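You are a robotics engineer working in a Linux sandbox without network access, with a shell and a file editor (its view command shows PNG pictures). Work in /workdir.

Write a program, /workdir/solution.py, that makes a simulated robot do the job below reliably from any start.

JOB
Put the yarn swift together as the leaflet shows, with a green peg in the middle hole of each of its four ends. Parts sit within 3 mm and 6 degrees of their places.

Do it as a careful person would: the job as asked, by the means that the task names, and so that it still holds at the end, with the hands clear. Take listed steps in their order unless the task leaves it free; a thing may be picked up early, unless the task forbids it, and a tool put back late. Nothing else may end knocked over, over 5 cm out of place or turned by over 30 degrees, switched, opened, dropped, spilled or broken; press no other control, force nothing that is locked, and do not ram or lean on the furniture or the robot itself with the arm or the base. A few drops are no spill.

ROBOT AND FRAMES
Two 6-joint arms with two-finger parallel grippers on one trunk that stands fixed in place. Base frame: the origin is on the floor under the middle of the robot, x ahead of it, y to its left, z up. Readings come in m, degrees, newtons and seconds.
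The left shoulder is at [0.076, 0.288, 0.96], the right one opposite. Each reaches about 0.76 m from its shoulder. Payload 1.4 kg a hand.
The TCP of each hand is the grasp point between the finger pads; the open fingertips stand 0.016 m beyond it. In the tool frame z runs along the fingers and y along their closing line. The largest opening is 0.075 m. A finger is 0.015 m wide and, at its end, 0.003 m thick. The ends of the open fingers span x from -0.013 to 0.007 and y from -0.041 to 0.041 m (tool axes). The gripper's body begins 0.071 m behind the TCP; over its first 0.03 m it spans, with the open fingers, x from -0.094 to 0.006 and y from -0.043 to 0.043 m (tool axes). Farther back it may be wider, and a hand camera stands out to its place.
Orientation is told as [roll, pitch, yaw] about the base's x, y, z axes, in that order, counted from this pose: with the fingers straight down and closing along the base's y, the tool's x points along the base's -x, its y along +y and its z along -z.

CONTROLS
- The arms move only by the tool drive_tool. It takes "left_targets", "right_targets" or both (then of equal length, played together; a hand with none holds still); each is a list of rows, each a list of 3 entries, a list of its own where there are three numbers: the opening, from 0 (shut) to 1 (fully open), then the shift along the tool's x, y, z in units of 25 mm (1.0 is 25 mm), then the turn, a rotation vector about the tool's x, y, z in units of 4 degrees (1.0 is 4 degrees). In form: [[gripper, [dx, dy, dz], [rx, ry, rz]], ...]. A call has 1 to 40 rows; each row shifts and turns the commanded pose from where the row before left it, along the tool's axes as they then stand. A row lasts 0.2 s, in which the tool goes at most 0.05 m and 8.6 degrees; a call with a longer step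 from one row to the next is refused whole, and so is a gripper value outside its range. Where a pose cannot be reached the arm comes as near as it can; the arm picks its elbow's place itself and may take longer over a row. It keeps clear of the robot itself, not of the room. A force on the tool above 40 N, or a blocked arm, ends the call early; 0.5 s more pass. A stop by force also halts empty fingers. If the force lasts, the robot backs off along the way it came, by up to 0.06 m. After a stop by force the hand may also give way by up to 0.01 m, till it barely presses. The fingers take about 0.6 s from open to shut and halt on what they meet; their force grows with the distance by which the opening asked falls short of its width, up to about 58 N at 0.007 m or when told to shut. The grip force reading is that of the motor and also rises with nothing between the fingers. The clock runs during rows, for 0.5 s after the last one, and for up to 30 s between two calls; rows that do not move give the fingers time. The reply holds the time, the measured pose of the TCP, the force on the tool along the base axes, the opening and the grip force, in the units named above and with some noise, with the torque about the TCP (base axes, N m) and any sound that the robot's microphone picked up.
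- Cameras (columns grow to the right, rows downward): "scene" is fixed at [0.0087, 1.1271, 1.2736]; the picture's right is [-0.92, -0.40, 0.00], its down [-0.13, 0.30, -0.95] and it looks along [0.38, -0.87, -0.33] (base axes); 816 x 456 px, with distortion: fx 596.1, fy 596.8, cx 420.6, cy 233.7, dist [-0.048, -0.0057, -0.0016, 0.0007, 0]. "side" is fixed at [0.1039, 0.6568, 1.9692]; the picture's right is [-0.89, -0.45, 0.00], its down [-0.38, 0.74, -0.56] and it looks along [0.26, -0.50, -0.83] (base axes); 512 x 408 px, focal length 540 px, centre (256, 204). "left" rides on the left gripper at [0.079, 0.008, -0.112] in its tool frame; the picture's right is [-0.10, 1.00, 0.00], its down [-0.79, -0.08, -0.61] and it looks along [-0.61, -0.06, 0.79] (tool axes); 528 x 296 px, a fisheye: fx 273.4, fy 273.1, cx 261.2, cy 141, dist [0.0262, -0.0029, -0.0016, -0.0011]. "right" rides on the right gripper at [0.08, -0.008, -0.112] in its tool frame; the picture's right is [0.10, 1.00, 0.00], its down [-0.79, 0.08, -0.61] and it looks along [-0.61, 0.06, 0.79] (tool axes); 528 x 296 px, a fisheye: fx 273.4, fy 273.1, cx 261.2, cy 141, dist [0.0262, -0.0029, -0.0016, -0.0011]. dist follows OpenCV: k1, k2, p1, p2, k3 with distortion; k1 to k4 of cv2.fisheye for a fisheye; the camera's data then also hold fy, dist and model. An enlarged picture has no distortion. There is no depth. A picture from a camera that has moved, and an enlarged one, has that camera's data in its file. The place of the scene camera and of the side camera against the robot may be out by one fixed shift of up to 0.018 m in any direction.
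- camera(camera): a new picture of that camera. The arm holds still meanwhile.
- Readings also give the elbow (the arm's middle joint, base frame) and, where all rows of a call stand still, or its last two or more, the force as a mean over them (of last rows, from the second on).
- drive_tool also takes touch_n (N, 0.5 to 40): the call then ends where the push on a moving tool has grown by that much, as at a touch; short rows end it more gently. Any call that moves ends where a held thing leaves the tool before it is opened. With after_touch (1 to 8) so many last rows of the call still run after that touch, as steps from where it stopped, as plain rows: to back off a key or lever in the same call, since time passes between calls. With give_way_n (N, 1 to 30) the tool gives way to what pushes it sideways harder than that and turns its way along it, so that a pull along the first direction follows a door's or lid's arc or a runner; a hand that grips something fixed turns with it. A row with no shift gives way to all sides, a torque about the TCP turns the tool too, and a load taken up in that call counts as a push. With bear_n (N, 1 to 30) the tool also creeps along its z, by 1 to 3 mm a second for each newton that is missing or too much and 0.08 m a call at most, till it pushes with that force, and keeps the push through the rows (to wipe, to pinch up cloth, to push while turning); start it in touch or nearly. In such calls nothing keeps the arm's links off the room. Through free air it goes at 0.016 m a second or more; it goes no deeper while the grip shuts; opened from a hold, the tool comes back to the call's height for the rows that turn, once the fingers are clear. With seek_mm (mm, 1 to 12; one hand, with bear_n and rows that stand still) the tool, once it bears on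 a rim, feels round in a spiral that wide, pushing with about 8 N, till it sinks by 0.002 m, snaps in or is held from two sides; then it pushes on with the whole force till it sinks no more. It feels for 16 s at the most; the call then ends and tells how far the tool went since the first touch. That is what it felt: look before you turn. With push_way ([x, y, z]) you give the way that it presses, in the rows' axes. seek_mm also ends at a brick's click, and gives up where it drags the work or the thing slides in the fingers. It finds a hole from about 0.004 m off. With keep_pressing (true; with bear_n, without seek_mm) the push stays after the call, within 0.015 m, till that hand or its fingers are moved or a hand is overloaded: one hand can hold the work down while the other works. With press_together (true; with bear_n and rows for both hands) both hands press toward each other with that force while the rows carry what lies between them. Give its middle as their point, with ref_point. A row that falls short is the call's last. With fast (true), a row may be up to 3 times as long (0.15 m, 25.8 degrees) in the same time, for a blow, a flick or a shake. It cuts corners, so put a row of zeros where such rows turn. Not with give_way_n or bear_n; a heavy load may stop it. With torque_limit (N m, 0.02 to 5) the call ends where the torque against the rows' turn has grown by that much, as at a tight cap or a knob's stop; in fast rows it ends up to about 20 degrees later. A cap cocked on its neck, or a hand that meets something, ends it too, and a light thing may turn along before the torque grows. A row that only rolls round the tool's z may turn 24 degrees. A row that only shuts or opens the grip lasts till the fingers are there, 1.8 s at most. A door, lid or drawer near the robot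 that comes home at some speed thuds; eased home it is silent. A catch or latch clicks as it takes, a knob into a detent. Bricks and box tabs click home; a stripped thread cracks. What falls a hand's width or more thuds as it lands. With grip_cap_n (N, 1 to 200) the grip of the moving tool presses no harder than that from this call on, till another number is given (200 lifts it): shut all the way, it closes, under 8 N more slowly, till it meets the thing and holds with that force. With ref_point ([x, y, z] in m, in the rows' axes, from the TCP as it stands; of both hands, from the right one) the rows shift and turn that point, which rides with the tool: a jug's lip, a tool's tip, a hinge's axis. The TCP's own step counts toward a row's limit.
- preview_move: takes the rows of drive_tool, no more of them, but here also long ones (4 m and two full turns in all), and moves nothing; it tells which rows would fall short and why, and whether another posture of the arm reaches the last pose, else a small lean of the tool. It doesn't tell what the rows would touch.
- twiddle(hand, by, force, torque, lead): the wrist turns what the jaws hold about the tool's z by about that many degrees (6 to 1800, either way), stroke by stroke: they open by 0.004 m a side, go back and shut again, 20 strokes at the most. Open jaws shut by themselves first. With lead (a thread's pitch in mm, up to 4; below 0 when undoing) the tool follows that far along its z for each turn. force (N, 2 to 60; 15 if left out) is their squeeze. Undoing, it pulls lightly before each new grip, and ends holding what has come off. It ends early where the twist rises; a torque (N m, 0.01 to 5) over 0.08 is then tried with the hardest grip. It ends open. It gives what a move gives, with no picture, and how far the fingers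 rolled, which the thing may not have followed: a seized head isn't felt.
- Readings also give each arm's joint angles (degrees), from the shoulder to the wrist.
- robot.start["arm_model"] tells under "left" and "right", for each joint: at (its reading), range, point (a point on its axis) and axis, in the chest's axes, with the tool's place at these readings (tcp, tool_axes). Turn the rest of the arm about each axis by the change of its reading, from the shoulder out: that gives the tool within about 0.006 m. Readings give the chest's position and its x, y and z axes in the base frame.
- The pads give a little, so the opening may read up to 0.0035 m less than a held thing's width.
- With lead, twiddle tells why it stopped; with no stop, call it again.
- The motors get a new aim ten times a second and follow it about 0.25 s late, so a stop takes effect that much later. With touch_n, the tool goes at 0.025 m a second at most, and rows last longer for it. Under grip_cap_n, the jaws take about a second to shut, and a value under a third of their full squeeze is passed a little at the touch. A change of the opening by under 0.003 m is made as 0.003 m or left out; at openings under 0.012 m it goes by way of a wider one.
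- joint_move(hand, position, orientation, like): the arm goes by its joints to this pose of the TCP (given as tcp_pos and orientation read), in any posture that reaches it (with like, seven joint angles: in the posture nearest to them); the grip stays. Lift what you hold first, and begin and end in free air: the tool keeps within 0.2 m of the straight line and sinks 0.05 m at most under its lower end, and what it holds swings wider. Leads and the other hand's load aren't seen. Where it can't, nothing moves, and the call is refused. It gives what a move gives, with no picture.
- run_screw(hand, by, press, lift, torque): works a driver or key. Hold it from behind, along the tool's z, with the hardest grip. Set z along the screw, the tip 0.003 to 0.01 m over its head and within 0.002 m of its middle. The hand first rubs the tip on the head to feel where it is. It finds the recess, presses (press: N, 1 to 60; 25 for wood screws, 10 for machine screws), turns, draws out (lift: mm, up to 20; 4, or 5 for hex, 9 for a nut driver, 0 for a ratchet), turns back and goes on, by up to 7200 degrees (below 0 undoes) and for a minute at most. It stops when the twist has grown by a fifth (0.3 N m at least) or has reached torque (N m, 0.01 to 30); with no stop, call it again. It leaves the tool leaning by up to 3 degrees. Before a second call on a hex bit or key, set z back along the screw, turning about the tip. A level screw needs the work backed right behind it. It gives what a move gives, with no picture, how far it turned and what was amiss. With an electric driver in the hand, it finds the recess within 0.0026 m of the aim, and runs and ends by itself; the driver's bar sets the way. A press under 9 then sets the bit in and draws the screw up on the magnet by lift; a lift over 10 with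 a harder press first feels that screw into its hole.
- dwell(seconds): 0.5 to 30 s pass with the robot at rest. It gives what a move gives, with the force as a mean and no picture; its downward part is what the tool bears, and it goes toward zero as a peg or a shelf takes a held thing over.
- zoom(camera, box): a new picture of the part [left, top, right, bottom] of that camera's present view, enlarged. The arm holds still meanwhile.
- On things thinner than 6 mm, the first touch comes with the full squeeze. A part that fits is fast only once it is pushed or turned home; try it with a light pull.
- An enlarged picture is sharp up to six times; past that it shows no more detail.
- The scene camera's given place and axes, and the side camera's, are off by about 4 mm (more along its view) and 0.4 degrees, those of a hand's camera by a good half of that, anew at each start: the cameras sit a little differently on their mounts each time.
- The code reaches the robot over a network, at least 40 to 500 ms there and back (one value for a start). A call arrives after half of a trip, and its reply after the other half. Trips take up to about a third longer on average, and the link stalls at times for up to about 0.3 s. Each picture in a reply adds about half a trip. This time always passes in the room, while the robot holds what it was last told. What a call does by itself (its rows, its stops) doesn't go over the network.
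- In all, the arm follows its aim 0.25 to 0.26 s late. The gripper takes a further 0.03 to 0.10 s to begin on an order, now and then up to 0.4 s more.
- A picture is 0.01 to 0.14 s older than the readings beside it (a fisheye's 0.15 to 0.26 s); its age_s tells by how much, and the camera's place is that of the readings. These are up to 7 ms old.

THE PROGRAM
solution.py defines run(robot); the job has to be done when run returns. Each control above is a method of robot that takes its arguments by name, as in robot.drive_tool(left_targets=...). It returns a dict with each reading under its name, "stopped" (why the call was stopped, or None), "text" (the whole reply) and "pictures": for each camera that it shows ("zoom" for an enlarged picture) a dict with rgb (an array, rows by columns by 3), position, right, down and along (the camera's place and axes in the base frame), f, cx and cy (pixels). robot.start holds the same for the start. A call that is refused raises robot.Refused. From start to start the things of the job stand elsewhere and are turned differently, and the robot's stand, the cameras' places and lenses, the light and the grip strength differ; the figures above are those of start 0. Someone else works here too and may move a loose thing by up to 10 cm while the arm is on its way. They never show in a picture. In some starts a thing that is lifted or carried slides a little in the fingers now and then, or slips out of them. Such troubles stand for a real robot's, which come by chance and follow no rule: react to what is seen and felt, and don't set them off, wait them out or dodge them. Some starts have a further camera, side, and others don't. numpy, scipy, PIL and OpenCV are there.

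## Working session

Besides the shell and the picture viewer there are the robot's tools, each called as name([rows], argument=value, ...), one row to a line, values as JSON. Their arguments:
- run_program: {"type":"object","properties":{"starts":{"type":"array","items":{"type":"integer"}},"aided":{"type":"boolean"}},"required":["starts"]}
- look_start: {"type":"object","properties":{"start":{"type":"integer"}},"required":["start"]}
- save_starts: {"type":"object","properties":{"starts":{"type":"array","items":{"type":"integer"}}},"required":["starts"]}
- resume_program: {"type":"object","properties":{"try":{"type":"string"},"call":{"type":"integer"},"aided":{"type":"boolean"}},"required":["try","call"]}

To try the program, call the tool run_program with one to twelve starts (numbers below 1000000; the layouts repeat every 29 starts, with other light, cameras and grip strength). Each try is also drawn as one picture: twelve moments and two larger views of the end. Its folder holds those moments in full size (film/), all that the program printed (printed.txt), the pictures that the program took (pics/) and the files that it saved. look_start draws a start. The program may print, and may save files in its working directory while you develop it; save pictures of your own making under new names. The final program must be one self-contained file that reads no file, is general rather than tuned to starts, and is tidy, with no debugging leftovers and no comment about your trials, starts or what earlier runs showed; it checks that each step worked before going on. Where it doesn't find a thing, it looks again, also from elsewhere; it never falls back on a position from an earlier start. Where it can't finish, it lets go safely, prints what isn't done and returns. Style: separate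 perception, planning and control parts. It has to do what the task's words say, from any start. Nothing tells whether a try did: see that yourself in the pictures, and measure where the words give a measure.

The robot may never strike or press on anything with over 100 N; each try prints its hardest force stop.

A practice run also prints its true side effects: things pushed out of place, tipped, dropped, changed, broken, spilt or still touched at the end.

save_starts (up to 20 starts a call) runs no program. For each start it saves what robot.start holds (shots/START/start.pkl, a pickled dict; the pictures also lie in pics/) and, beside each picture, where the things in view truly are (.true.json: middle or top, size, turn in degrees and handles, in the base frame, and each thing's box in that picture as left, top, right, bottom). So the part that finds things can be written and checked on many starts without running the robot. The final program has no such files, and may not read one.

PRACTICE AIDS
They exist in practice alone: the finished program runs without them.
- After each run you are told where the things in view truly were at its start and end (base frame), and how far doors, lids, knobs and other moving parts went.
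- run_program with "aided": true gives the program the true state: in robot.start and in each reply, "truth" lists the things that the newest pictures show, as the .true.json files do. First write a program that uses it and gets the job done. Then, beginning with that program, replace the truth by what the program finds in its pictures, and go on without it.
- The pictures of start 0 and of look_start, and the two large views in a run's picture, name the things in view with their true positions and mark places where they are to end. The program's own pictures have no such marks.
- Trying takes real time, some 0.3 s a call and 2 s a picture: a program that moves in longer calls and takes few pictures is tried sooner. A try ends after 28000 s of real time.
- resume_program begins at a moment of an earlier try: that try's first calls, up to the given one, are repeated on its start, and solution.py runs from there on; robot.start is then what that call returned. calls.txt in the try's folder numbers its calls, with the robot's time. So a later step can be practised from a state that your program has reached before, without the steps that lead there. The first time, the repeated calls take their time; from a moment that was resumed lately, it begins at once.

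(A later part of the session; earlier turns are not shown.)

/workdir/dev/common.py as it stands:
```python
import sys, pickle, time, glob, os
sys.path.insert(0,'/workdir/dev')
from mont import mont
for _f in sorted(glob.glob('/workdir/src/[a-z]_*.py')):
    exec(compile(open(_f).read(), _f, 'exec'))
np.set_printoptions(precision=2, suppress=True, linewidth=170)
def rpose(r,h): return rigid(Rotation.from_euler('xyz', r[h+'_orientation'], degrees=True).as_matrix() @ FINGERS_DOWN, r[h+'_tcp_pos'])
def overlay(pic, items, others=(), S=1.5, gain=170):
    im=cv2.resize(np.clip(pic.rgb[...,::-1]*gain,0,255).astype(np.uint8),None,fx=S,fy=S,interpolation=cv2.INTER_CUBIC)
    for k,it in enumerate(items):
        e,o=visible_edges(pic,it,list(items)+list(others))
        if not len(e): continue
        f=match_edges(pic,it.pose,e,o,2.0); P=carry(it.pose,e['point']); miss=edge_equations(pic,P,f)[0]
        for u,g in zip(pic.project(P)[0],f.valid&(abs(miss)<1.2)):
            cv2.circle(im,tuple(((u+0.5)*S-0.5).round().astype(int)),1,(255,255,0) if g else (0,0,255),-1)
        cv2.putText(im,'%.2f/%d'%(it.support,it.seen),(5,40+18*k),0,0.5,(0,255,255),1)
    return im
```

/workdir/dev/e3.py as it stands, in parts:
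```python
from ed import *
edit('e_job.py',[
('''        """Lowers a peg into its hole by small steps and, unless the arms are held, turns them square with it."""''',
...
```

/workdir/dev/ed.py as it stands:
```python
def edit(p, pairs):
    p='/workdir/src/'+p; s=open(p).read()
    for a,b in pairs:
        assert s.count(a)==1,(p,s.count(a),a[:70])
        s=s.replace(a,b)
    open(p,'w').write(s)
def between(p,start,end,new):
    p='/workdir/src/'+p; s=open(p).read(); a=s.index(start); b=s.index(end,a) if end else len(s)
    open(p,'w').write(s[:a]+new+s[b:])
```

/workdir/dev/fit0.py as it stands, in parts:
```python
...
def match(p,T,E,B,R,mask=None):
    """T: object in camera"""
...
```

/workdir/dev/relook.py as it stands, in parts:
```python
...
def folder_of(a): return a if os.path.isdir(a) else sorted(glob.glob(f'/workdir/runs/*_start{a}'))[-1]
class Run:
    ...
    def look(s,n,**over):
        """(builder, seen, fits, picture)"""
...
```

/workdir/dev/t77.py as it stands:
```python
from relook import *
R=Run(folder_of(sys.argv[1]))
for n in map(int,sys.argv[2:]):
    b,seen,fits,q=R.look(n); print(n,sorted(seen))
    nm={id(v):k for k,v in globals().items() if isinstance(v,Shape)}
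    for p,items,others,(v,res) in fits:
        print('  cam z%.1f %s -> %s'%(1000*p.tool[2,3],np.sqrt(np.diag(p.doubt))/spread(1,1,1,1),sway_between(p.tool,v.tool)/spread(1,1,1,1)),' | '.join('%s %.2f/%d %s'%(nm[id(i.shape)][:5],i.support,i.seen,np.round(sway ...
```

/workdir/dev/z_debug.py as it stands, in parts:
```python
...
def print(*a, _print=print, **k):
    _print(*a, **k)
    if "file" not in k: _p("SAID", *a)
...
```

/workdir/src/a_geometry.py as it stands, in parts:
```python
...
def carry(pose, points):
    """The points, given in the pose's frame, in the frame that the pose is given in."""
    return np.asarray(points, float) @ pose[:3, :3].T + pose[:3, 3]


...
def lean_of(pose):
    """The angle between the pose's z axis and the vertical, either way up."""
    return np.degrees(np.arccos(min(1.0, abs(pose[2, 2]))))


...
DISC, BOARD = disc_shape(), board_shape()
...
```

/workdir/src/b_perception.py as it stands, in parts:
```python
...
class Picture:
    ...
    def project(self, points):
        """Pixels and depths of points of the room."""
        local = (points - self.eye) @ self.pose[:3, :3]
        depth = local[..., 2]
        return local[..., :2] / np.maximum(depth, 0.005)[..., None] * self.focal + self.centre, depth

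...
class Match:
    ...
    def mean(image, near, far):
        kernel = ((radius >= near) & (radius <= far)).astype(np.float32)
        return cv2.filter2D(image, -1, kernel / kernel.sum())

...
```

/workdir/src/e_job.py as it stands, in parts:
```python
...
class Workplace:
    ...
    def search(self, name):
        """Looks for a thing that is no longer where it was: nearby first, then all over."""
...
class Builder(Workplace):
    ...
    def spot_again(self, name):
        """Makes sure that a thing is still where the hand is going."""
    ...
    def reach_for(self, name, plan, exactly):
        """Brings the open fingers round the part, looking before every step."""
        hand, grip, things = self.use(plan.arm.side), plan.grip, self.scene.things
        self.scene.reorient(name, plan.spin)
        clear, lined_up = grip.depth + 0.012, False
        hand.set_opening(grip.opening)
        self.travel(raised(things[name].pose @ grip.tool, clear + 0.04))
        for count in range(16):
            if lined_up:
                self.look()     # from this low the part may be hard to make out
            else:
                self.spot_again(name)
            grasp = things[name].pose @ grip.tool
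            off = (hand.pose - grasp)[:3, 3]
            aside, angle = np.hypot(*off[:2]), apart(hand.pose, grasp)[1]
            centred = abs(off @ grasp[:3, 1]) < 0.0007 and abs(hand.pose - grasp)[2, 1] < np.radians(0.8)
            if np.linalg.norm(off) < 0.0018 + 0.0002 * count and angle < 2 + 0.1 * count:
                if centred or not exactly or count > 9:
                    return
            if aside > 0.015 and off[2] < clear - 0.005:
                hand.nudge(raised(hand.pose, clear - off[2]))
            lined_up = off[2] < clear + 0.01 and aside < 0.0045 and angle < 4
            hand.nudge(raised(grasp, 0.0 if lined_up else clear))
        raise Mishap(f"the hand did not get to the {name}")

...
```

```bash
cd /workdir/dev; python3 t77.py 153 6 18 | cut -c1-200 | grep -v "BOARD\|^  cam.*PEG\|SEATE" | head -60; python3 relook.py s153 6 18 24
```

```text
6 ['base', 'cross foot', 'other board', 'upper arm']
  cam z1046.3 [5.21 4.4  2.18 0.48 0.45 3.22] -> [ 0.03 -0.   -0.02 -0.01  0.04  0.03] FOOT 0.98/318 [-1.2  0.4  2.1 -0.  -0.7 -1.1]
  cam z1046.3 [5.21 4.4  2.18 0.48 0.45 3.22] -> [ 0.03 -0.   -0.03 -0.01  0.04 -0.03] FOOT 0.97/318 [-1.2  0.3  2.1 -0.  -0.7  0.3]
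  cam z1046.3 [5.21 4.4  2.18 0.48 0.45 3.22] -> [ 0.03 -0.   -0.02 -0.01  0.04  0.03] FOOT 0.98/318 [-1.2  0.4  2.1 -0.  -0.7 -1.1]
  cam z1046.2 [5.2  4.39 2.09 0.45 0.44 3.14] -> [ 0.04  0.08  0.03 -0.02  0.01  0.01] FOOT 0.98/318 [-0. -0.  0.  0. -0.  0.]
  cam z1046.2 [5.2  4.39 2.09 0.45 0.44 3.14] -> [ 0.09 -0.01 -0.    0.01  0.01 -0.03] BASE 0.66/425 [-0.  0.  0. -0. -0.  0.]
  cam z1046.3 [5.21 4.4  2.18 0.48 0.45 3.22] -> [ 0.09  0.01  0.22 -0.02  0.12 -0.09] FOOT 0.57/300 [-0.8  0.9 -1.  -0.9 -0.8 -0.3]
  cam z1046.3 [5.21 4.4  2.18 0.48 0.45 3.22] -> [ 0.09  0.01  0.22 -0.02  0.12 -0.1 ] FOOT 0.57/299 [ 1.1 -3.1 -1.  -0.9 -0.8 -0.3]
  cam z1046.3 [5.21 4.4  2.18 0.48 0.45 3.22] -> [ 0.09  0.01  0.22 -0.02  0.12 -0.09] FOOT 0.57/300 [-0.8  0.9 -1.  -0.9 -0.8 -0.3]
  cam z1046.3 [5.21 4.4  2.18 0.48 0.45 3.22] -> [ 0.05 -0.01  0.18 -0.08 -0.04  0.13] FOOT 0.57/318 [-13.4   2.1   0.    0.2   0.8  -0.8]
  cam z1046.3 [5.21 4.4  2.18 0.48 0.45 3.22] -> [ 0.06 -0.01  0.15 -0.07 -0.02  0.05] FOOT 0.57/318 [-15.2   2.    0.7   0.1   0.4   0.5]
  cam z1046.3 [5.21 4.4  2.18 0.48 0.45 3.22] -> [ 0.05 -0.01  0.18 -0.08 -0.04  0.13] FOOT 0.57/318 [-13.4   2.1   0.    0.2   0.8  -0.8]
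  cam z1046.3 [5.21 4.4  2.18 0.48 0.45 3.22] -> [ 0.07 -0.01  0.21 -0.08 -0.01  0.1 ] FOOT 0.54/268 [-9.6  1.7  0.1  0.1  0.  -1. ]
  cam z1046.3 [5.21 4.4  2.18 0.48 0.45 3.22] -> [ 0.05  0.   -0.16  0.01  0.1  -0.03] FOOT 0.51/310 [10.  -2.   5.4 -0.1 -1.5 -1.3]
  cam z1046.3 [5.21 4.4  2.18 0.48 0.45 3.22] -> [ 0.07 -0.01  0.21 -0.08 -0.01  0.1 ] FOOT 0.54/268 [-9.6  1.7  0.1  0.1  0.  -1. ]
  cam z1046.2 [5.2  4.39 2.09 0.45 0.44 3.14] -> [ 0.01 -0.   -0.15 -0.    0.02  0.03] LOWER 0.74/494 [-10.6   0.3   4.4   0.   -0.1  -1.1]
  cam z1046.2 [5.2  4.39 2.09 0.45 0.44 3.14] -> [-0.01  0.   -0.16 -0.    0.02 -0.02] LOWER 0.74/494 [-4.5 -1.8  4.4  0.  -0.1  0.3]
  cam z1046.2 [5.2  4.39 2.09 0.45 0.44 3.14] -> [-0.01  0.   -0.16 -0.    0.02 -0.02] LOWER 0.74/494 [-4.5 -1.8  4.4  0.  -0.1  0.3]
  cam z1046.2 [5.2  4.39 2.09 0.45 0.44 3.14] -> [ 0.01 -0.    0.02 -0.13  0.    0.2 ] LOWER 0.81/498 [-11.2  -1.9   7.6   0.2   0.6  -0.6]
  cam z1046.2 [5.2  4.39 2.09 0.45 0.44 3.14] -> [ 0.01  0.    0.07 -0.14  0.01  0.15] LOWER 0.81/498 [-6.9 -3.9  7.3  0.2  0.5  0.8]
  cam z1046.2 [5.2  4.39 2.09 0.45 0.44 3.14] -> [ 0.01  0.    0.07 -0.14  0.01  0.15] LOWER 0.81/498 [-6.9 -3.9  7.3  0.2  0.5  0.8]
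  cam z1046.3 [5.2  4.39 2.03 0.42 0.42 3.04] -> [ 0.02  0.54  0.06 -0.09 -0.01 -0.01] LOWER 0.81/498 [-0.  -0.   0.1  0.1  0.   0. ]
  cam z1046.3 [5.2  4.39 2.03 0.42 0.42 3.04] -> [-0.04  0.46  0.09 -0.08 -0.01 -0.01] UPPER 0.95/481 [ 0. -0.  0.  0.  0.  0.]
  cam z1046.2 [5.2  4.39 2.09 0.45 0.44 3.14] -> [-0.01 -0.   -0.22  0.    0.03  0.03] LOWER 0.48/536 [-10.9  -0.    5.6   0.    0.2  -0.9]
  cam z1046.2 [5.2  4.39 2.09 0.45 0.44 3.14] -> [-0.02  0.   -0.2  -0.    0.03  0.05] LOWER 0.48/536 [-6.9 -2.   5.5  0.   0.2 -0.9]
  cam z1046.2 [5.2  4.39 2.09 0.45 0.44 3.14] -> [-0.01 -0.   -0.22  0.    0.03  0.03] LOWER 0.48/536 [-10.9  -0.    5.6   0.    0.2  -0.9]
  cam z1046.2 [5.2  4.39 2.09 0.45 0.44 3.14] -> [-0.08 -0.01 -0.03 -0.07 -0.1   0.18] LOWER 0.38/447 [-3.4  0.7  2.6  0.3  2.3  0.1]
  cam z1046.2 [5.2  4.39 2.09 0.45 0.44 3.14] -> [-0.02  0.   -0.17  0.    0.02 -0.02] LOWER 0.74/494 [-0.5 -1.8  4.3  0.  -0.1  0.3]
  cam z1046.2 [5.2  4.39 2.09 0.45 0.44 3.14] -> [-0.02  0.   -0.17  0.    0.02 -0.02] LOWER 0.74/494 [-0.5 -1.8  4.3  0.  -0.1  0.3]
  cam z1046.2 [5.2  4.39 2.09 0.45 0.44 3.14] -> [ 0.02 -0.   -0.1  -0.03  0.02  0.06] UPPER 0.69/476 [-10.8  -0.1   4.8   0.1  -0.   -1.1]
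  cam z1046.2 [5.2  4.39 2.09 0.45 0.44 3.14] -> [ 0.   -0.   -0.09 -0.03  0.02  0.01] UPPER 0.69/476 [-4.8 -0.2  4.9  0.1 -0.   0.3]
  cam z1046.2 [5.2  4.39 2.09 0.45 0.44 3.14] -> [ 0.02 -0.   -0.1  -0.03  0.02  0.06] UPPER 0.69/476 [-10.8  -0.1   4.8   0.1  -0.   -1.1]
  cam z1046.2 [5.2  4.39 2.09 0.45 0.44 3.14] -> [ 0.02 -0.    0.07 -0.14  0.    0.2 ] UPPER 0.95/481 [-10.9  -1.8   7.2   0.2   0.5  -0.7]
  cam z1046.2 [5.2  4.39 2.09 0.45 0.44 3.14] -> [ 0.01  0.    0.06 -0.13  0.01  0.15] UPPER 0.95/481 [-6.8 -3.9  7.2  0.2  0.5  0.8]
  cam z1046.2 [5.2  4.39 2.09 0.45 0.44 3.14] -> [ 0.02 -0.    0.07 -0.14  0.    0.2 ] UPPER 0.95/481 [-10.9  -1.8   7.2   0.2   0.5  -0.7]
  cam z1046.3 [5.2  4.39 2.03 0.42 0.42 3.04] -> [ 0.05  0.46  0.07 -0.08 -0.01 -0.01] UPPER 0.95/481 [-0. -0.  0.  0.  0.  0.]
  cam z1046.3 [5.2  4.39 2.03 0.42 0.42 3.04] -> [ 0.1   0.5   0.07 -0.09 -0.01 -0.01] LOWER 0.81/498 [-0.  -0.   0.1  0.1  0.   0. ]
  cam z1046.2 [5.2  4.39 2.09 0.45 0.44 3.14] -> [-0.04 -0.   -0.31  0.02  0.02  0.01] UPPER 0.48/519 [-11.3  -0.1   6.2   0.    0.3  -0.9]
  cam z1046.2 [5.2  4.39 2.09 0.45 0.44 3.14] -> [-0.05  0.   -0.32  0.03  0.02 -0.05] UPPER 0.48/519 [-7.2 -0.3  6.2  0.   0.3  0.5]
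  cam z1046.2 [5.2  4.39 2.09 0.45 0.44 3.14] -> [-0.04 -0.   -0.31  0.02  0.02  0.01] UPPER 0.48/519 [-11.3  -0.1   6.2   0.    0.3  -0.9]
  cam z1046.2 [5.2  4.39 2.09 0.45 0.44 3.14] -> [-0.04 -0.   -0.25 -0.01 -0.    0.05] UPPER 0.60/421 [-12.4   0.2   6.4   0.1   0.4  -0.8]
  cam z1046.2 [5.2  4.39 2.09 0.45 0.44 3.14] -> [-0.06  0.   -0.26 -0.01  0.   -0.  ] UPPER 0.61/421 [-4.4 -1.9  6.5  0.1  0.4  0.6]
  cam z1046.2 [5.2  4.39 2.09 0.45 0.44 3.14] -> [-0.06  0.   -0.26 -0.01  0.   -0.  ] UPPER 0.61/421 [-4.4 -1.9  6.5  0.1  0.4  0.6]
  cam z1046.3 [5.2  4.39 2.03 0.42 0.42 3.04] -> [ 0.52  0.71  1.56 -0.49 -0.33  0.01] BASE 0.17/422 [-0.3 -0.9 -0.   0.   0.   1.6]
  cam z1046.3 [5.2  4.39 2.03 0.42 0.42 3.04] -> [ 0.33 -0.05  0.37 -0.09 -0.16 -0.1 ] BASE 0.95/422 [-0.3  0.1 -0.  -0.   0.   0.7]
18 ['cross foot', 'upper arm']
  cam z1045.5 [4.27 3.23 2.21 0.33 0.28 0.56] -> [ 0.02 -0.03  0.98  0.   -0.06  0.  ] LOWER 0.50/321 [  2.6   6.6 -14.2   0.4   3.2   0.3]
  cam z1045.5 [4.27 3.23 2.21 0.33 0.28 0.56] -> [ 0.09  0.02 -0.12 -0.04  0.02 -0.01] LOWER 0.70/280 [-2.9  1.3  2.1 -0.  -1.  -0.8]
  cam z1045.5 [4.27 3.23 2.21 0.33 0.28 0.56] -> [ 0.09  0.02 -0.12 -0.04  0.02 -0.01] LOWER 0.70/280 [-2.9  1.3  2.1 -0.  -1.  -0.8]
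  cam z1045.5 [4.27 3.23 2.21 0.33 0.28 0.56] -> [-0.06 -0.01  0.22 -0.01 -0.04  0.  ] LOWER 0.22/377 [ 2.3  2.6 -3.6  0.3  2.1  0.5]
  cam z1045.5 [4.27 3.23 2.21 0.33 0.28 0.56] -> [ 0.08  0.02 -0.27 -0.03  0.01 -0.01] LOWER 0.37/338 [-6.5 -0.8  3.9  0.  -0.3 -0.6]
  cam z1045.5 [4.27 3.23 2.21 0.33 0.28 0.56] -> [ 0.08  0.02 -0.27 -0.03  0.01 -0.01] LOWER 0.37/338 [-6.5 -0.8  3.9  0.  -0.3 -0.6]
  cam z1045.5 [4.27 3.23 2.21 0.33 0.28 0.56] -> [-0.03 -0.01  0.23  0.01  0.    0.01] LOWER 0.23/168 [ 0.1  2.9 -3.1  0.  -0.1 -0.6]
  cam z1045.5 [4.27 3.23 2.21 0.33 0.28 0.56] -> [-0.05 -0.01  0.39  0.02 -0.    0.01] LOWER 0.25/162 [ 0.5  2.7 -5.3  0.   0.2  1.2]
  cam z1045.5 [4.27 3.23 2.21 0.33 0.28 0.56] -> [-0.05 -0.01  0.39  0.02 -0.    0.01] LOWER 0.25/162 [ 0.5  2.7 -5.3  0.   0.2  1.2]
  cam z1045.5 [4.27 3.23 2.21 0.33 0.28 0.56] -> [-0.55  0.19 -0.21 -0.12  0.01  0.03] FOOT 0.96/168 [ 0.6 -0.1 -0.   0.  -0.  -0.2] | UPPER 0.98/285 [ 0.2 -0.3  0.   0.   0.   0.1]
6 ['base', 'cross foot', 'other board', 'upper arm'] 49 0.60/421 | 0.61/421 | 0.61/421 | 0.17/422 | 0.95/422 | 0.94/422 0.89/162 0.99/318 0.95/482
18 ['cross foot', 'upper arm'] 10 0.37/338 | 0.37/338 | 0.23/168 | 0.25/162 | 0.25/162 | 0.96/168 0.98/285
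24 ['upper arm'] 1 0.94/93
```

View /workdir/dev/m1.png

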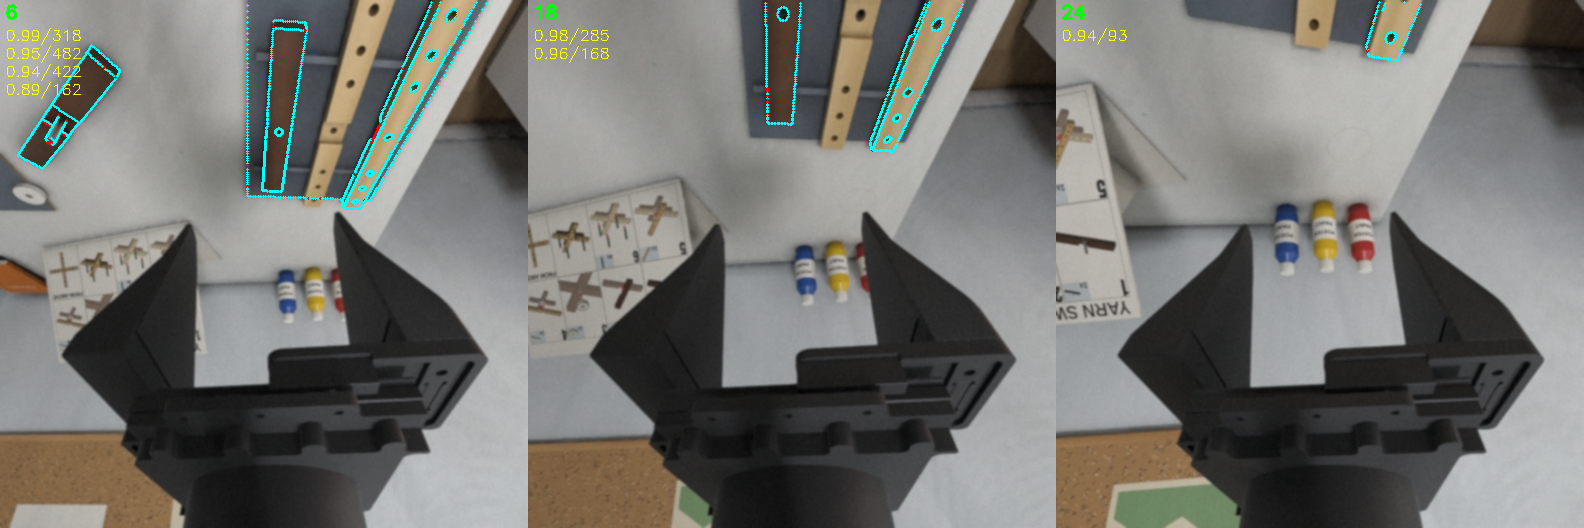

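```bash
cd /workdir/dev; cat > t92.py <<'EOF'
"""t92.py START call SHAPENAME : overlays (enlarged) of the best fits of that shape in a look"""
from relook import *
R=Run(folder_of(sys.argv[1])); ims=[]
for n in map(int,sys.argv[3:]):
    b,seen,fits,q=R.look(n); sh=globals()[sys.argv[2]]
    c=[(r[1][k].support,k,p,items,others,r) for p,items,others,r in fits for k,i in enumerate(items) if i.shape is sh]
    seenp=[]
    for s,k,p,items,others,(v,res) in sorted(c,key=lambda x:-x[0]):
        if any(np.linalg.norm(res[k].place-x)<0.02 for x in seenp) or len(seenp)>=2: continue
        seenp.append(res[k].place); print(n,s,res[k].place*1000,lean_of(res[k].pose))
        im=overlay(v,[res[k]],others,S=3); u=(v.project(carry(res[k].pose,sh.edges['point']))[0]*3).clip(0,1583)
        x0,y0=np.maximum(u.min(0)-40,0).astype(int); x1,y1=(u.max(0)+40).astype(int)
        ims.append(im[y0:y1,x0:x1])
H=max(i.shape[0] for i in ims)
cv2.imwrite('m1.png',np.hstack([np.pad(i,((0,H-i.shape[0]),(0,6),(0,0))) for i in ims]))
EOF
python3 t92.py 153 LOWER_ARM 6 36 60
```

```text
6 0.8093190450352685 [421.06 472.11 764.28] 0.5176436489477853
6 0.7433608247422681 [413.45 394.19 761.37] 0.09449661456668798
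36 0.7409540286702916 [411.57 396.73 762.62] 0.3136603868060404
36 0.478 [375.85 400.23 764.  ] 0.6085663594757275
60 0.977223186728395 [412.99 392.72 763.29] 0.2478051274828849
60 0.57731822971549 [447.78 388.52 763.57] 0.4291115180250496
```

View /workdir/dev/m1.png

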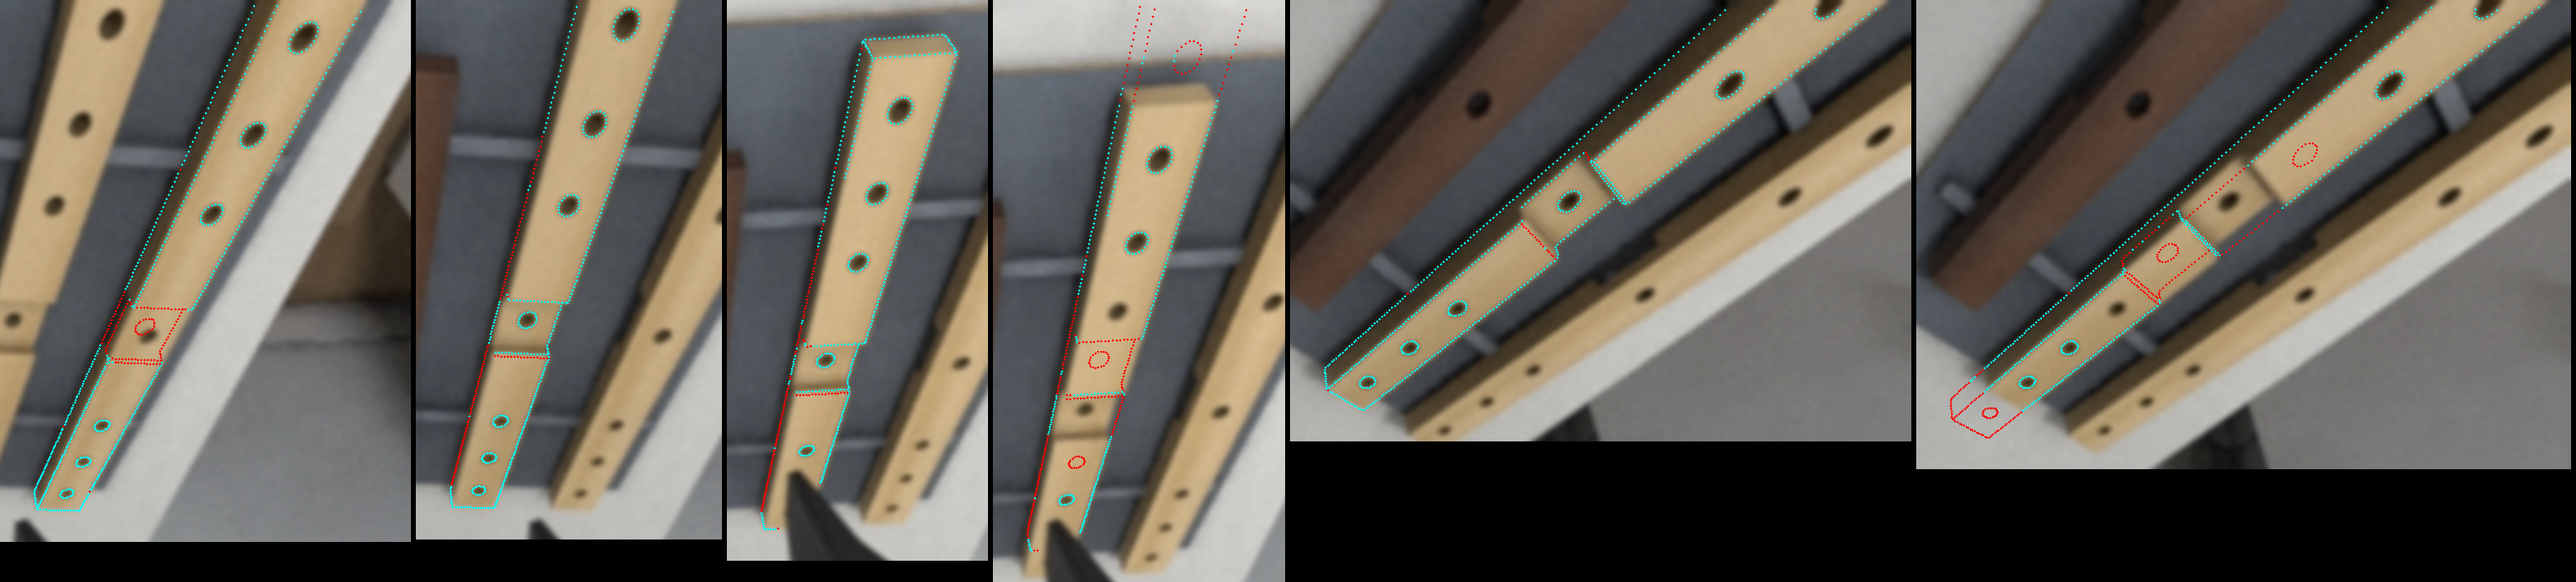

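```bash
cd /workdir/dev; python3 t92.py 127 DISC 97 99 103 107 111 122 
```

```text
97 0.8761061946902655 [ 737.93 -353.89  746.03] 0.025591871753222396
99 0.6548672566371682 [ 737.76 -353.89  746.03] 0.08430177447170184
103 0.6371681415929202 [ 745.39 -352.09  745.96] 0.13331853524980664
107 0.7345132743362832 [ 763.15 -347.16  746.32] 0.05416973272476996
107 0.3804347826086957 [ 739.82 -351.49  745.95] 0.01748665820602397
111 0.49557522123893805 [ 742.18 -351.53  746.12] 0.04110326264151444
122 0.6548672566371682 [ 741.5  -353.52  746.05] 0.13045201860849043
122 0.41304347826086957 [ 763.93 -353.47  746.01] 0.06641847205038552
```

View /workdir/dev/m1.png

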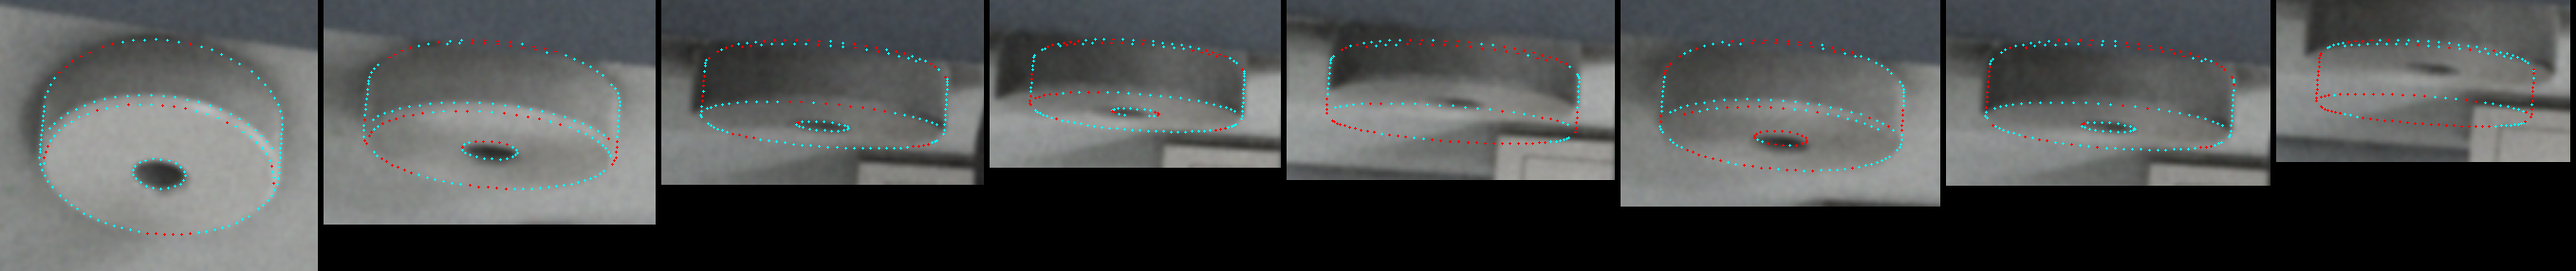

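```bash
cd /workdir; cat > dev/t93.py <<'EOF'
import glob,re,collections,numpy as np
D=collections.defaultdict(list)
for f in sorted(glob.glob('/workdir/runs/0[45]*_start*/trace.txt')):
    cur=None
    for l in open(f):
        if l.startswith('TAKE'):
            m=re.match(r'TAKE disc .*tilt (\d+)',l); cur=(int(m[1]),[],f[14:-10]) if m else None
            if cur: D[cur[0]].append(cur)
        elif l.startswith(('STEP','SAID')) or '> ' in l: cur=None
        elif cur and 'grasp[' in l:
            s=re.search(r'di(\d+)',l); w=re.search(r'W\[(\S+) (\S+)\]',l); g=re.search(r'grasp\[(\S+) (\S+) (\S+)\]',l)
            if s: cur[1].append((int(s[1]),float(g[1]),float(g[2]),float(g[3]),float(w[1]) if w else 0))
for t in sorted(D):
    L=[c for c in D[t] if len(c[1])>=3]
    print('tilt',t,len(D[t]),'looks',np.round(np.mean([len(c[1]) for c in L]),1),'support by look',[int(np.median([c[1][k][0] for c in L])) for k in range(3)],'max |x| at low',np.round(np.percentile([max(abs(x[1]) for x in c[1][2:]) for c in L],[50,90,100]),1))
    if t>=42:
        for c in L: print('    ',c[2],' '.join('%d/%.0f/%.0f(W%.0f)'%(x[0],x[1],x[3],x[4]) for x in c[1]))
EOF
python3 dev/t93.py
```

```text
numpy/_core/fromnumeric.py:3860: RuntimeWarning: Mean of empty slice.
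  return _methods._mean(a, axis=axis, dtype=dtype,
numpy/_core/_methods.py:144: RuntimeWarning: invalid value encountered in scalar divide
  ret = ret.dtype.type(ret / rcount)
Traceback (most recent call last):
  File "/workdir/dev/t93.py", line 15, in <module>
    print('tilt',t,len(D[t]),'looks',np.round(np.mean([len(c[1]) for c in L]),1),'support by look',[int(np.median([c[1][k][0] for c in L])) for k in range(3)],'max |x| at low',np.round(np.percentile([max(abs(x[1]) for x in c[1][2:]) for c in L],[50,90,100]),1))
                                                                                                    ~~~^^^^^^^^^^^^^^^^^^^^^^^^^^^^^^^^^^^^
ValueError: cannot convert float NaN to integer
```

```bash
cd /workdir; sed -i "s/^    print('tilt',t/    if L: print('tilt',t/" dev/t93.py; python3 dev/t93.py
```

```text
(no output)
```

```bash
cd /workdir; sed -i "s/elif l.startswith(('STEP','SAID')) or '> ' in l: cur=None/elif l.startswith(('STEP','SAID','   > ')): cur=None/" dev/t93.py; python3 dev/t93.py
```

```text
tilt 15 40 looks 3.5 support by look [99, 98, 94] max |x| at low [0.6 1.6 2.5]
tilt 22 22 looks 4.0 support by look [89, 90, 94] max |x| at low [0.7 2.  2.7]
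tilt 28 50 looks 3.6 support by look [99, 98, 93] max |x| at low [ 0.9  2.6 19.7]
tilt 42 18 looks 3.5 support by look [99, 90, 81] max |x| at low [0.4 2.5 5.7]
     040_start14 99/-5/63(W5) 84/1/23(W5) 81/-0/-1(W4)
     041_start14 99/-1/63(W4) 86/-0/23(W4) 83/-0/1(W4)
     041_start34 97/1/64(W-0) 95/-2/22(W-1) 81/-0/1(W-0)
     045_start32 99/1/60(W3) 88/-2/20(W3) 91/-0/-1(W3)
     045_start61 99/3/62(W3) 83/-0/22(W2) 76/-0/-0(W2)
     045_start63 94/0/63(W-4) 94/-1/24(W-4) 81/-2/-2(W-3) 83/3/1(W-4) 70/-4/-2(W1) 92/4/24(W-3) 81/-1/0(W-4)
     046_start72 99/-3/66(W1) 82/0/21(W1) 74/0/0(W1)
     049_start90 99/1/62(W0) 99/-0/22(W0) 91/-1/0(W0)
     050_start101 99/-6/62(W0) 88/1/23(W0) 91/0/-0(W0)
     050_start102 97/-2/64(W0) 88/1/22(W0) 75/1/2(W0) 70/-1/-1(W0)
     050_start92 96/-3/64(W2) 93/0/22(W1) 66/-6/-1(W6) 91/5/21(W3) 90/0/22(W2) 73/1/2(W1)
     054_start101 99/-6/62(W8) 92/-0/22(W8) 88/-0/-0(W8)
     054_start119 99/-0/64(W1) 94/0/20(W1) 81/0/-0(W1)
     054_start121 94/-0/67(W0) 91/0/21(W0) 78/-1/-1(W0)
     055_start130 99/-1/67(W-1) 82/0/22(W-1) 65/-0/1(W-1)
     058_start148 99/-3/63(W0) 93/-1/22(W0) 80/1/2(W0)
     058_start150 96/-2/66(W1) 90/-2/19(W1) 88/1/1(W1) 88/1/0(W1)
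tilt 47 13 looks 4.5 support by look [92, 75, 65] max |x| at low [ 2.4  9.8 11. ]
     040_start34 91/-0/68(W-2) 89/-1/22(W-1) 65/-3/-2(W-0) 74/1/13(W0) 63/-5/-2(W1) 73/-10/11(W2) 98/1/29(W-0) 78/-2/2(W0)
     040_start40 92/1/63(W-4) 76/-1/27(W-2) 60/-4/-1(W1) 64/3/-0(W-0) 64/-6/-2(W5) 65/7/19(W-4) 77/1/24(W-3) 64/-3/-1(W-1)
     041_start32 99/2/59(W3) 94/-0/22(W3) 73/1/-1(W3)
     041_start40 95/3/67(W0) 70/-2/20(W0) 64/-3/1(W0) 60/0/1(W0)
     045_start62 82/-0/64(W2) 74/1/21(W2) 64/-2/-1(W3)
     049_start91 95/-1/62(W0) 87/0/23(W0) 84/-1/-1(W0)
     050_start98 88/-1/66(W0) 63/-1/20(W0) 60/-4/-0(W0) 58/1/1(W0)
     054_start120 97/-1/64(W5) 87/-0/20(W4) 88/-1/-1(W5)
     055_start127 85/-1/65(W0) 65/-0/20(W0) 67/-1/-1(W0)
     058_start127 88/-3/65(W-0) 65/2/23(W-0) 61/-3/-2(W2) 64/-6/2(W8) 70/3/19(W1) 66/-11/-0(W11) 76/6/26(W2)
     058_start127 92/-0/67(W1) 64/0/21(W0) 65/-5/2(W5) 60/1/15(W2) 64/0/7(W3)
     058_start149 96/0/64(W2) 90/0/19(W1) 85/0/-0(W1)
```

```bash
cd /workdir; cat > /tmp/e2.py <<'EOF'
import sys; sys.path.insert(0,'dev')
from ed import *
edit('e_job.py',[
('''        clear, lined_up = grip.depth + 0.012, False
''','''        clear, lined_up = grip.depth + 0.012, False
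        edge_on = things[name].shape is DISC and not grip.fine  # is how the camera would see it from the grip
'''),
('''            if lined_up:
                self.look()     # from this low the part may be hard to make out
            else:
                self.spot_again(name)
''','''            if not lined_up:
                self.spot_again(name)
            elif not edge_on:
                self.look()     # from this low the part may be hard to make out
'''),
])
EOF
python3 /tmp/e2.py; awk '/^STEP third/,/^END/' runs/058_start133/trace.txt | grep -v "jaw\|nudge" | cut -c1-170 | tail -50
```

```text
   > steady left tilt 20 spin 285
TAKE first peg #340 t=591.0 left tilt 20 x0 spins 285 285 cost 1 at [0.518 0.097 0.788]
  #343 l p199 p299 ft86 lo99 up99 ba87 W[2 0] spin-16.5
  #345 l p199 p292 ft89 lo99 up99 ba90 W[3 1] spin-16.5
  #347 l p195 p282 ft98 lo98 up96 ba98 W[3 1] spin-16.6
  #350 l p199 p298 ft97 lo99 up97 ba91 W[2 1] h1.0 m[-0.3 0.1] l1.8 t0.0 above0.1 dt[0.03 -0.35] spin-16.7
  #353 r p292 p399 ft79 lo97 up98 ba94 W[2 -0] h42.0 m[2.6 -0.7] l0.8 t0.0 above43.1 dt[-0.15 -0.51] spin-16.5
   > plug_in
  #354 r p397 ft98 lo97 up97 ba94 W[2 -0] h42.1 m[2.6 -0.8] l1.0 t0.0 above43.0 dt[0.11 -0.42] spin-16.7
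  #356 r p393 ft99 lo94 up97 ba95 W[2 -0] h21.3 m[-1.7 0.7] l0.3 t0.0 above22.3 dt[0.09 -0.41] spin-16.7
  #358 r p398 ft99 lo94 up96 ba97 W[2 -0] h17.1 m[-2.2 -0.1] l0.4 t0.0 above18.0 dt[0.11 -0.37] spin-16.8
  #360 r p398 ft97 lo94 up97 ba99 W[2 0] h18.3 m[2.8 -1.1] l0.9 t0.0 above19.1 dt[0.14 -0.30] spin-16.8
  #362 r p396 ft99 lo94 up99 ba97 W[2 0] h19.1 m[-1.3 1.3] l0.5 t0.0 above20.0 dt[0.10 -0.37] spin-16.8
  #364 r p397 ft99 lo94 up98 ba97 W[1 0] h17.2 m[-0.1 -0.4] l0.2 t0.0 above18.0 dt[0.17 -0.34] spin-16.8
  #366 r p398 ft98 lo94 up99 ba97 W[2 0] h16.0 m[0.6 0.2] l0.3 t0.0 above16.7 dt[-0.10 -0.26] spin-16.7
  #368 r p398 ft98 lo96 up98 ba96 W[2 0] h16.0 m[0.3 0.1] l0.3 t0.0 above16.5 dt[-0.10 -0.17] spin-16.7
  #370 r p398 ft98 lo94 up96 ba97 W[2 0] h15.9 m[0.3 0.1] l0.3 t0.0 above16.5 dt[-0.10 -0.19] spin-16.7
  #372 r p398 ft99 lo94 up98 ba97 W[2 0] h15.0 m[0.0 -0.4] l0.7 t0.0 above15.5 dt[-0.07 -0.16] spin-16.8
  #374 r p397 ft98 lo92 up98 ba96 W[2 -0] h10.2 m[0.1 0.2] l0.1 t0.0 above10.8 dt[0.10 -0.22] spin-16.9
  #376 r p399 ft99 lo88 up97 ba96 W[2 -0] h6.6 m[0.2 0.1] l0.2 t0.0 above7.2 dt[-0.12 -0.19] spin-16.8
  #378 r p398 ft98 lo95 up97 ba99 W[2 -0] h4.7 m[0.2 0.1] l0.3 t0.0 above5.3 dt[-0.09 -0.21] spin-16.8
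  #380 r p384 ft99 lo97 up98 ba97 W[2 -0] h1.4 m[-0.5 0.2] l0.3 t0.0 above2.0 dt[-0.08 -0.20] spin-16.8
   > let_go
   > ease_off
  #383 l p199 p289 ft98 lo99 up97 ba94 W[2 0] h0.9 m[-0.3 0.1] l1.6 t0.0 above0.6 dt[0.00 -0.02] spin-16.9
   > let_go
  #387 r p199 p299 p394 p499 ft80 lo98 up96 ba88 W[2 0] h3.0 m[-1.1 -0.0] l1.0 t0.0 spin-16.7
  #390 r p198 p299 p399 p499 ft87 lo99 up82 ba94 W[3 -1] h2.3 m[-0.8 -0.1] l1.3 t0.0 spin-16.8
STEP third peg #390 seat [0.333 -0.004 0.788] yaw 28 errors [0.3 -0.1 0.4 -1.0 0.4 2.0][-0 -0 1] [-0.0 0.2 -0.2 0.2 -1.2 3.1][3 3 0]
TAKE third peg #390 t=674.1 left tilt 20 x0 spins 285 285 cost 0 at [0.333 -0.005 0.791]
  #394 l p199 p299 p398 ft96 lo99 up99 W[3 -2] grasp[-3.3 -0.3 102.4][1.8 0.6 0.6] spin-17.1
  #396 l p199 p299 p398 ft90 lo98 up98 ba81 W[3 -1] grasp[2.9 -1.0 63.9][0.2 -0.0 -0.5] spin-17.0
  #398 l p394 ft93 lo99 up97 ba82 W[2 -2] grasp[-0.9 0.5 -2.2][-0.3 0.5 -0.1] spin-17.1
  #400 l p396 ft97 lo99 up96 ba80 W[2 -2] grasp[0.4 1.3 0.6][-0.1 -0.2 0.1] spin-17.1
  #402 l p395 ft97 lo99 up96 ba83 W[2 -2] grasp[-0.1 1.2 1.3][-0.1 0.0 0.2] spin-17.0
  #404 l p394 ft96 lo99 up96 ba68 W[2 -2] grasp[-0.4 -0.6 -1.0][0.3 0.4 0.0] spin-16.9
  #406 l p392 ft99 lo99 up97 ba87 W[3 -1] grasp[-0.1 -2.1 -0.4][-0.1 -0.3 -0.2] spin-16.8
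  #408 l p396 ft96 lo99 up95 ba79 W[3 -0] grasp[0.6 -0.1 0.9][0.3 0.1 0.1] spin-17.0
  #411 l p299 p392 ft90 lo99 up98 ba77 W[3 -1] h0.9 m[-0.2 0.2] l0.7 t0.0 above1.2 dt[0.00 -0.04] spin-17.2
   > plug_in
  #412 l p299 p393 ft99 lo99 up99 ba85 W[3 -0] h0.8 m[-0.3 0.2] l0.6 t0.0 above1.1 dt[0.28 0.04] spin-17.1
  #414 l p299 p395 ft99 lo99 up98 W[2 -2] h0.5 m[-0.2 -0.1] l0.1 t0.0 above1.0 dt[0.19 0.05] spin-14.4
  #416 l p299 p397 lo99 up97 W[2 -2] h0.6 m[-0.2 0.1] l0.5 t0.0 above1.0 dt[0.45 -0.01] spin-9.8
  #418 l p299 p399 lo99 up98 W[3 -2] h0.3 m[-0.0 -0.3] l0.4 t0.0 above0.6 dt[0.13 0.10] spin-5.3
  #420 l p299 p398 lo99 up98 W[3 -2] h0.8 m[-0.2 -0.3] l0.5 t0.0 above1.2 dt[0.23 -0.02]
   > let_go
  #423 l p199 p299 p393 ft97 lo97 up98 ba97 W[3 -2] h0.5 m[-0.1 -0.4] l0.4 t0.0
  #426 l p199 p298 p399 p498 ft99 lo97 up98 ba84 W[3 -0] h0.7 m[0.2 -0.2] l2.1 t0.0 spin-1.0
SAID The yarn swift is together.
END real 1535s cpu 116s calls 427
```

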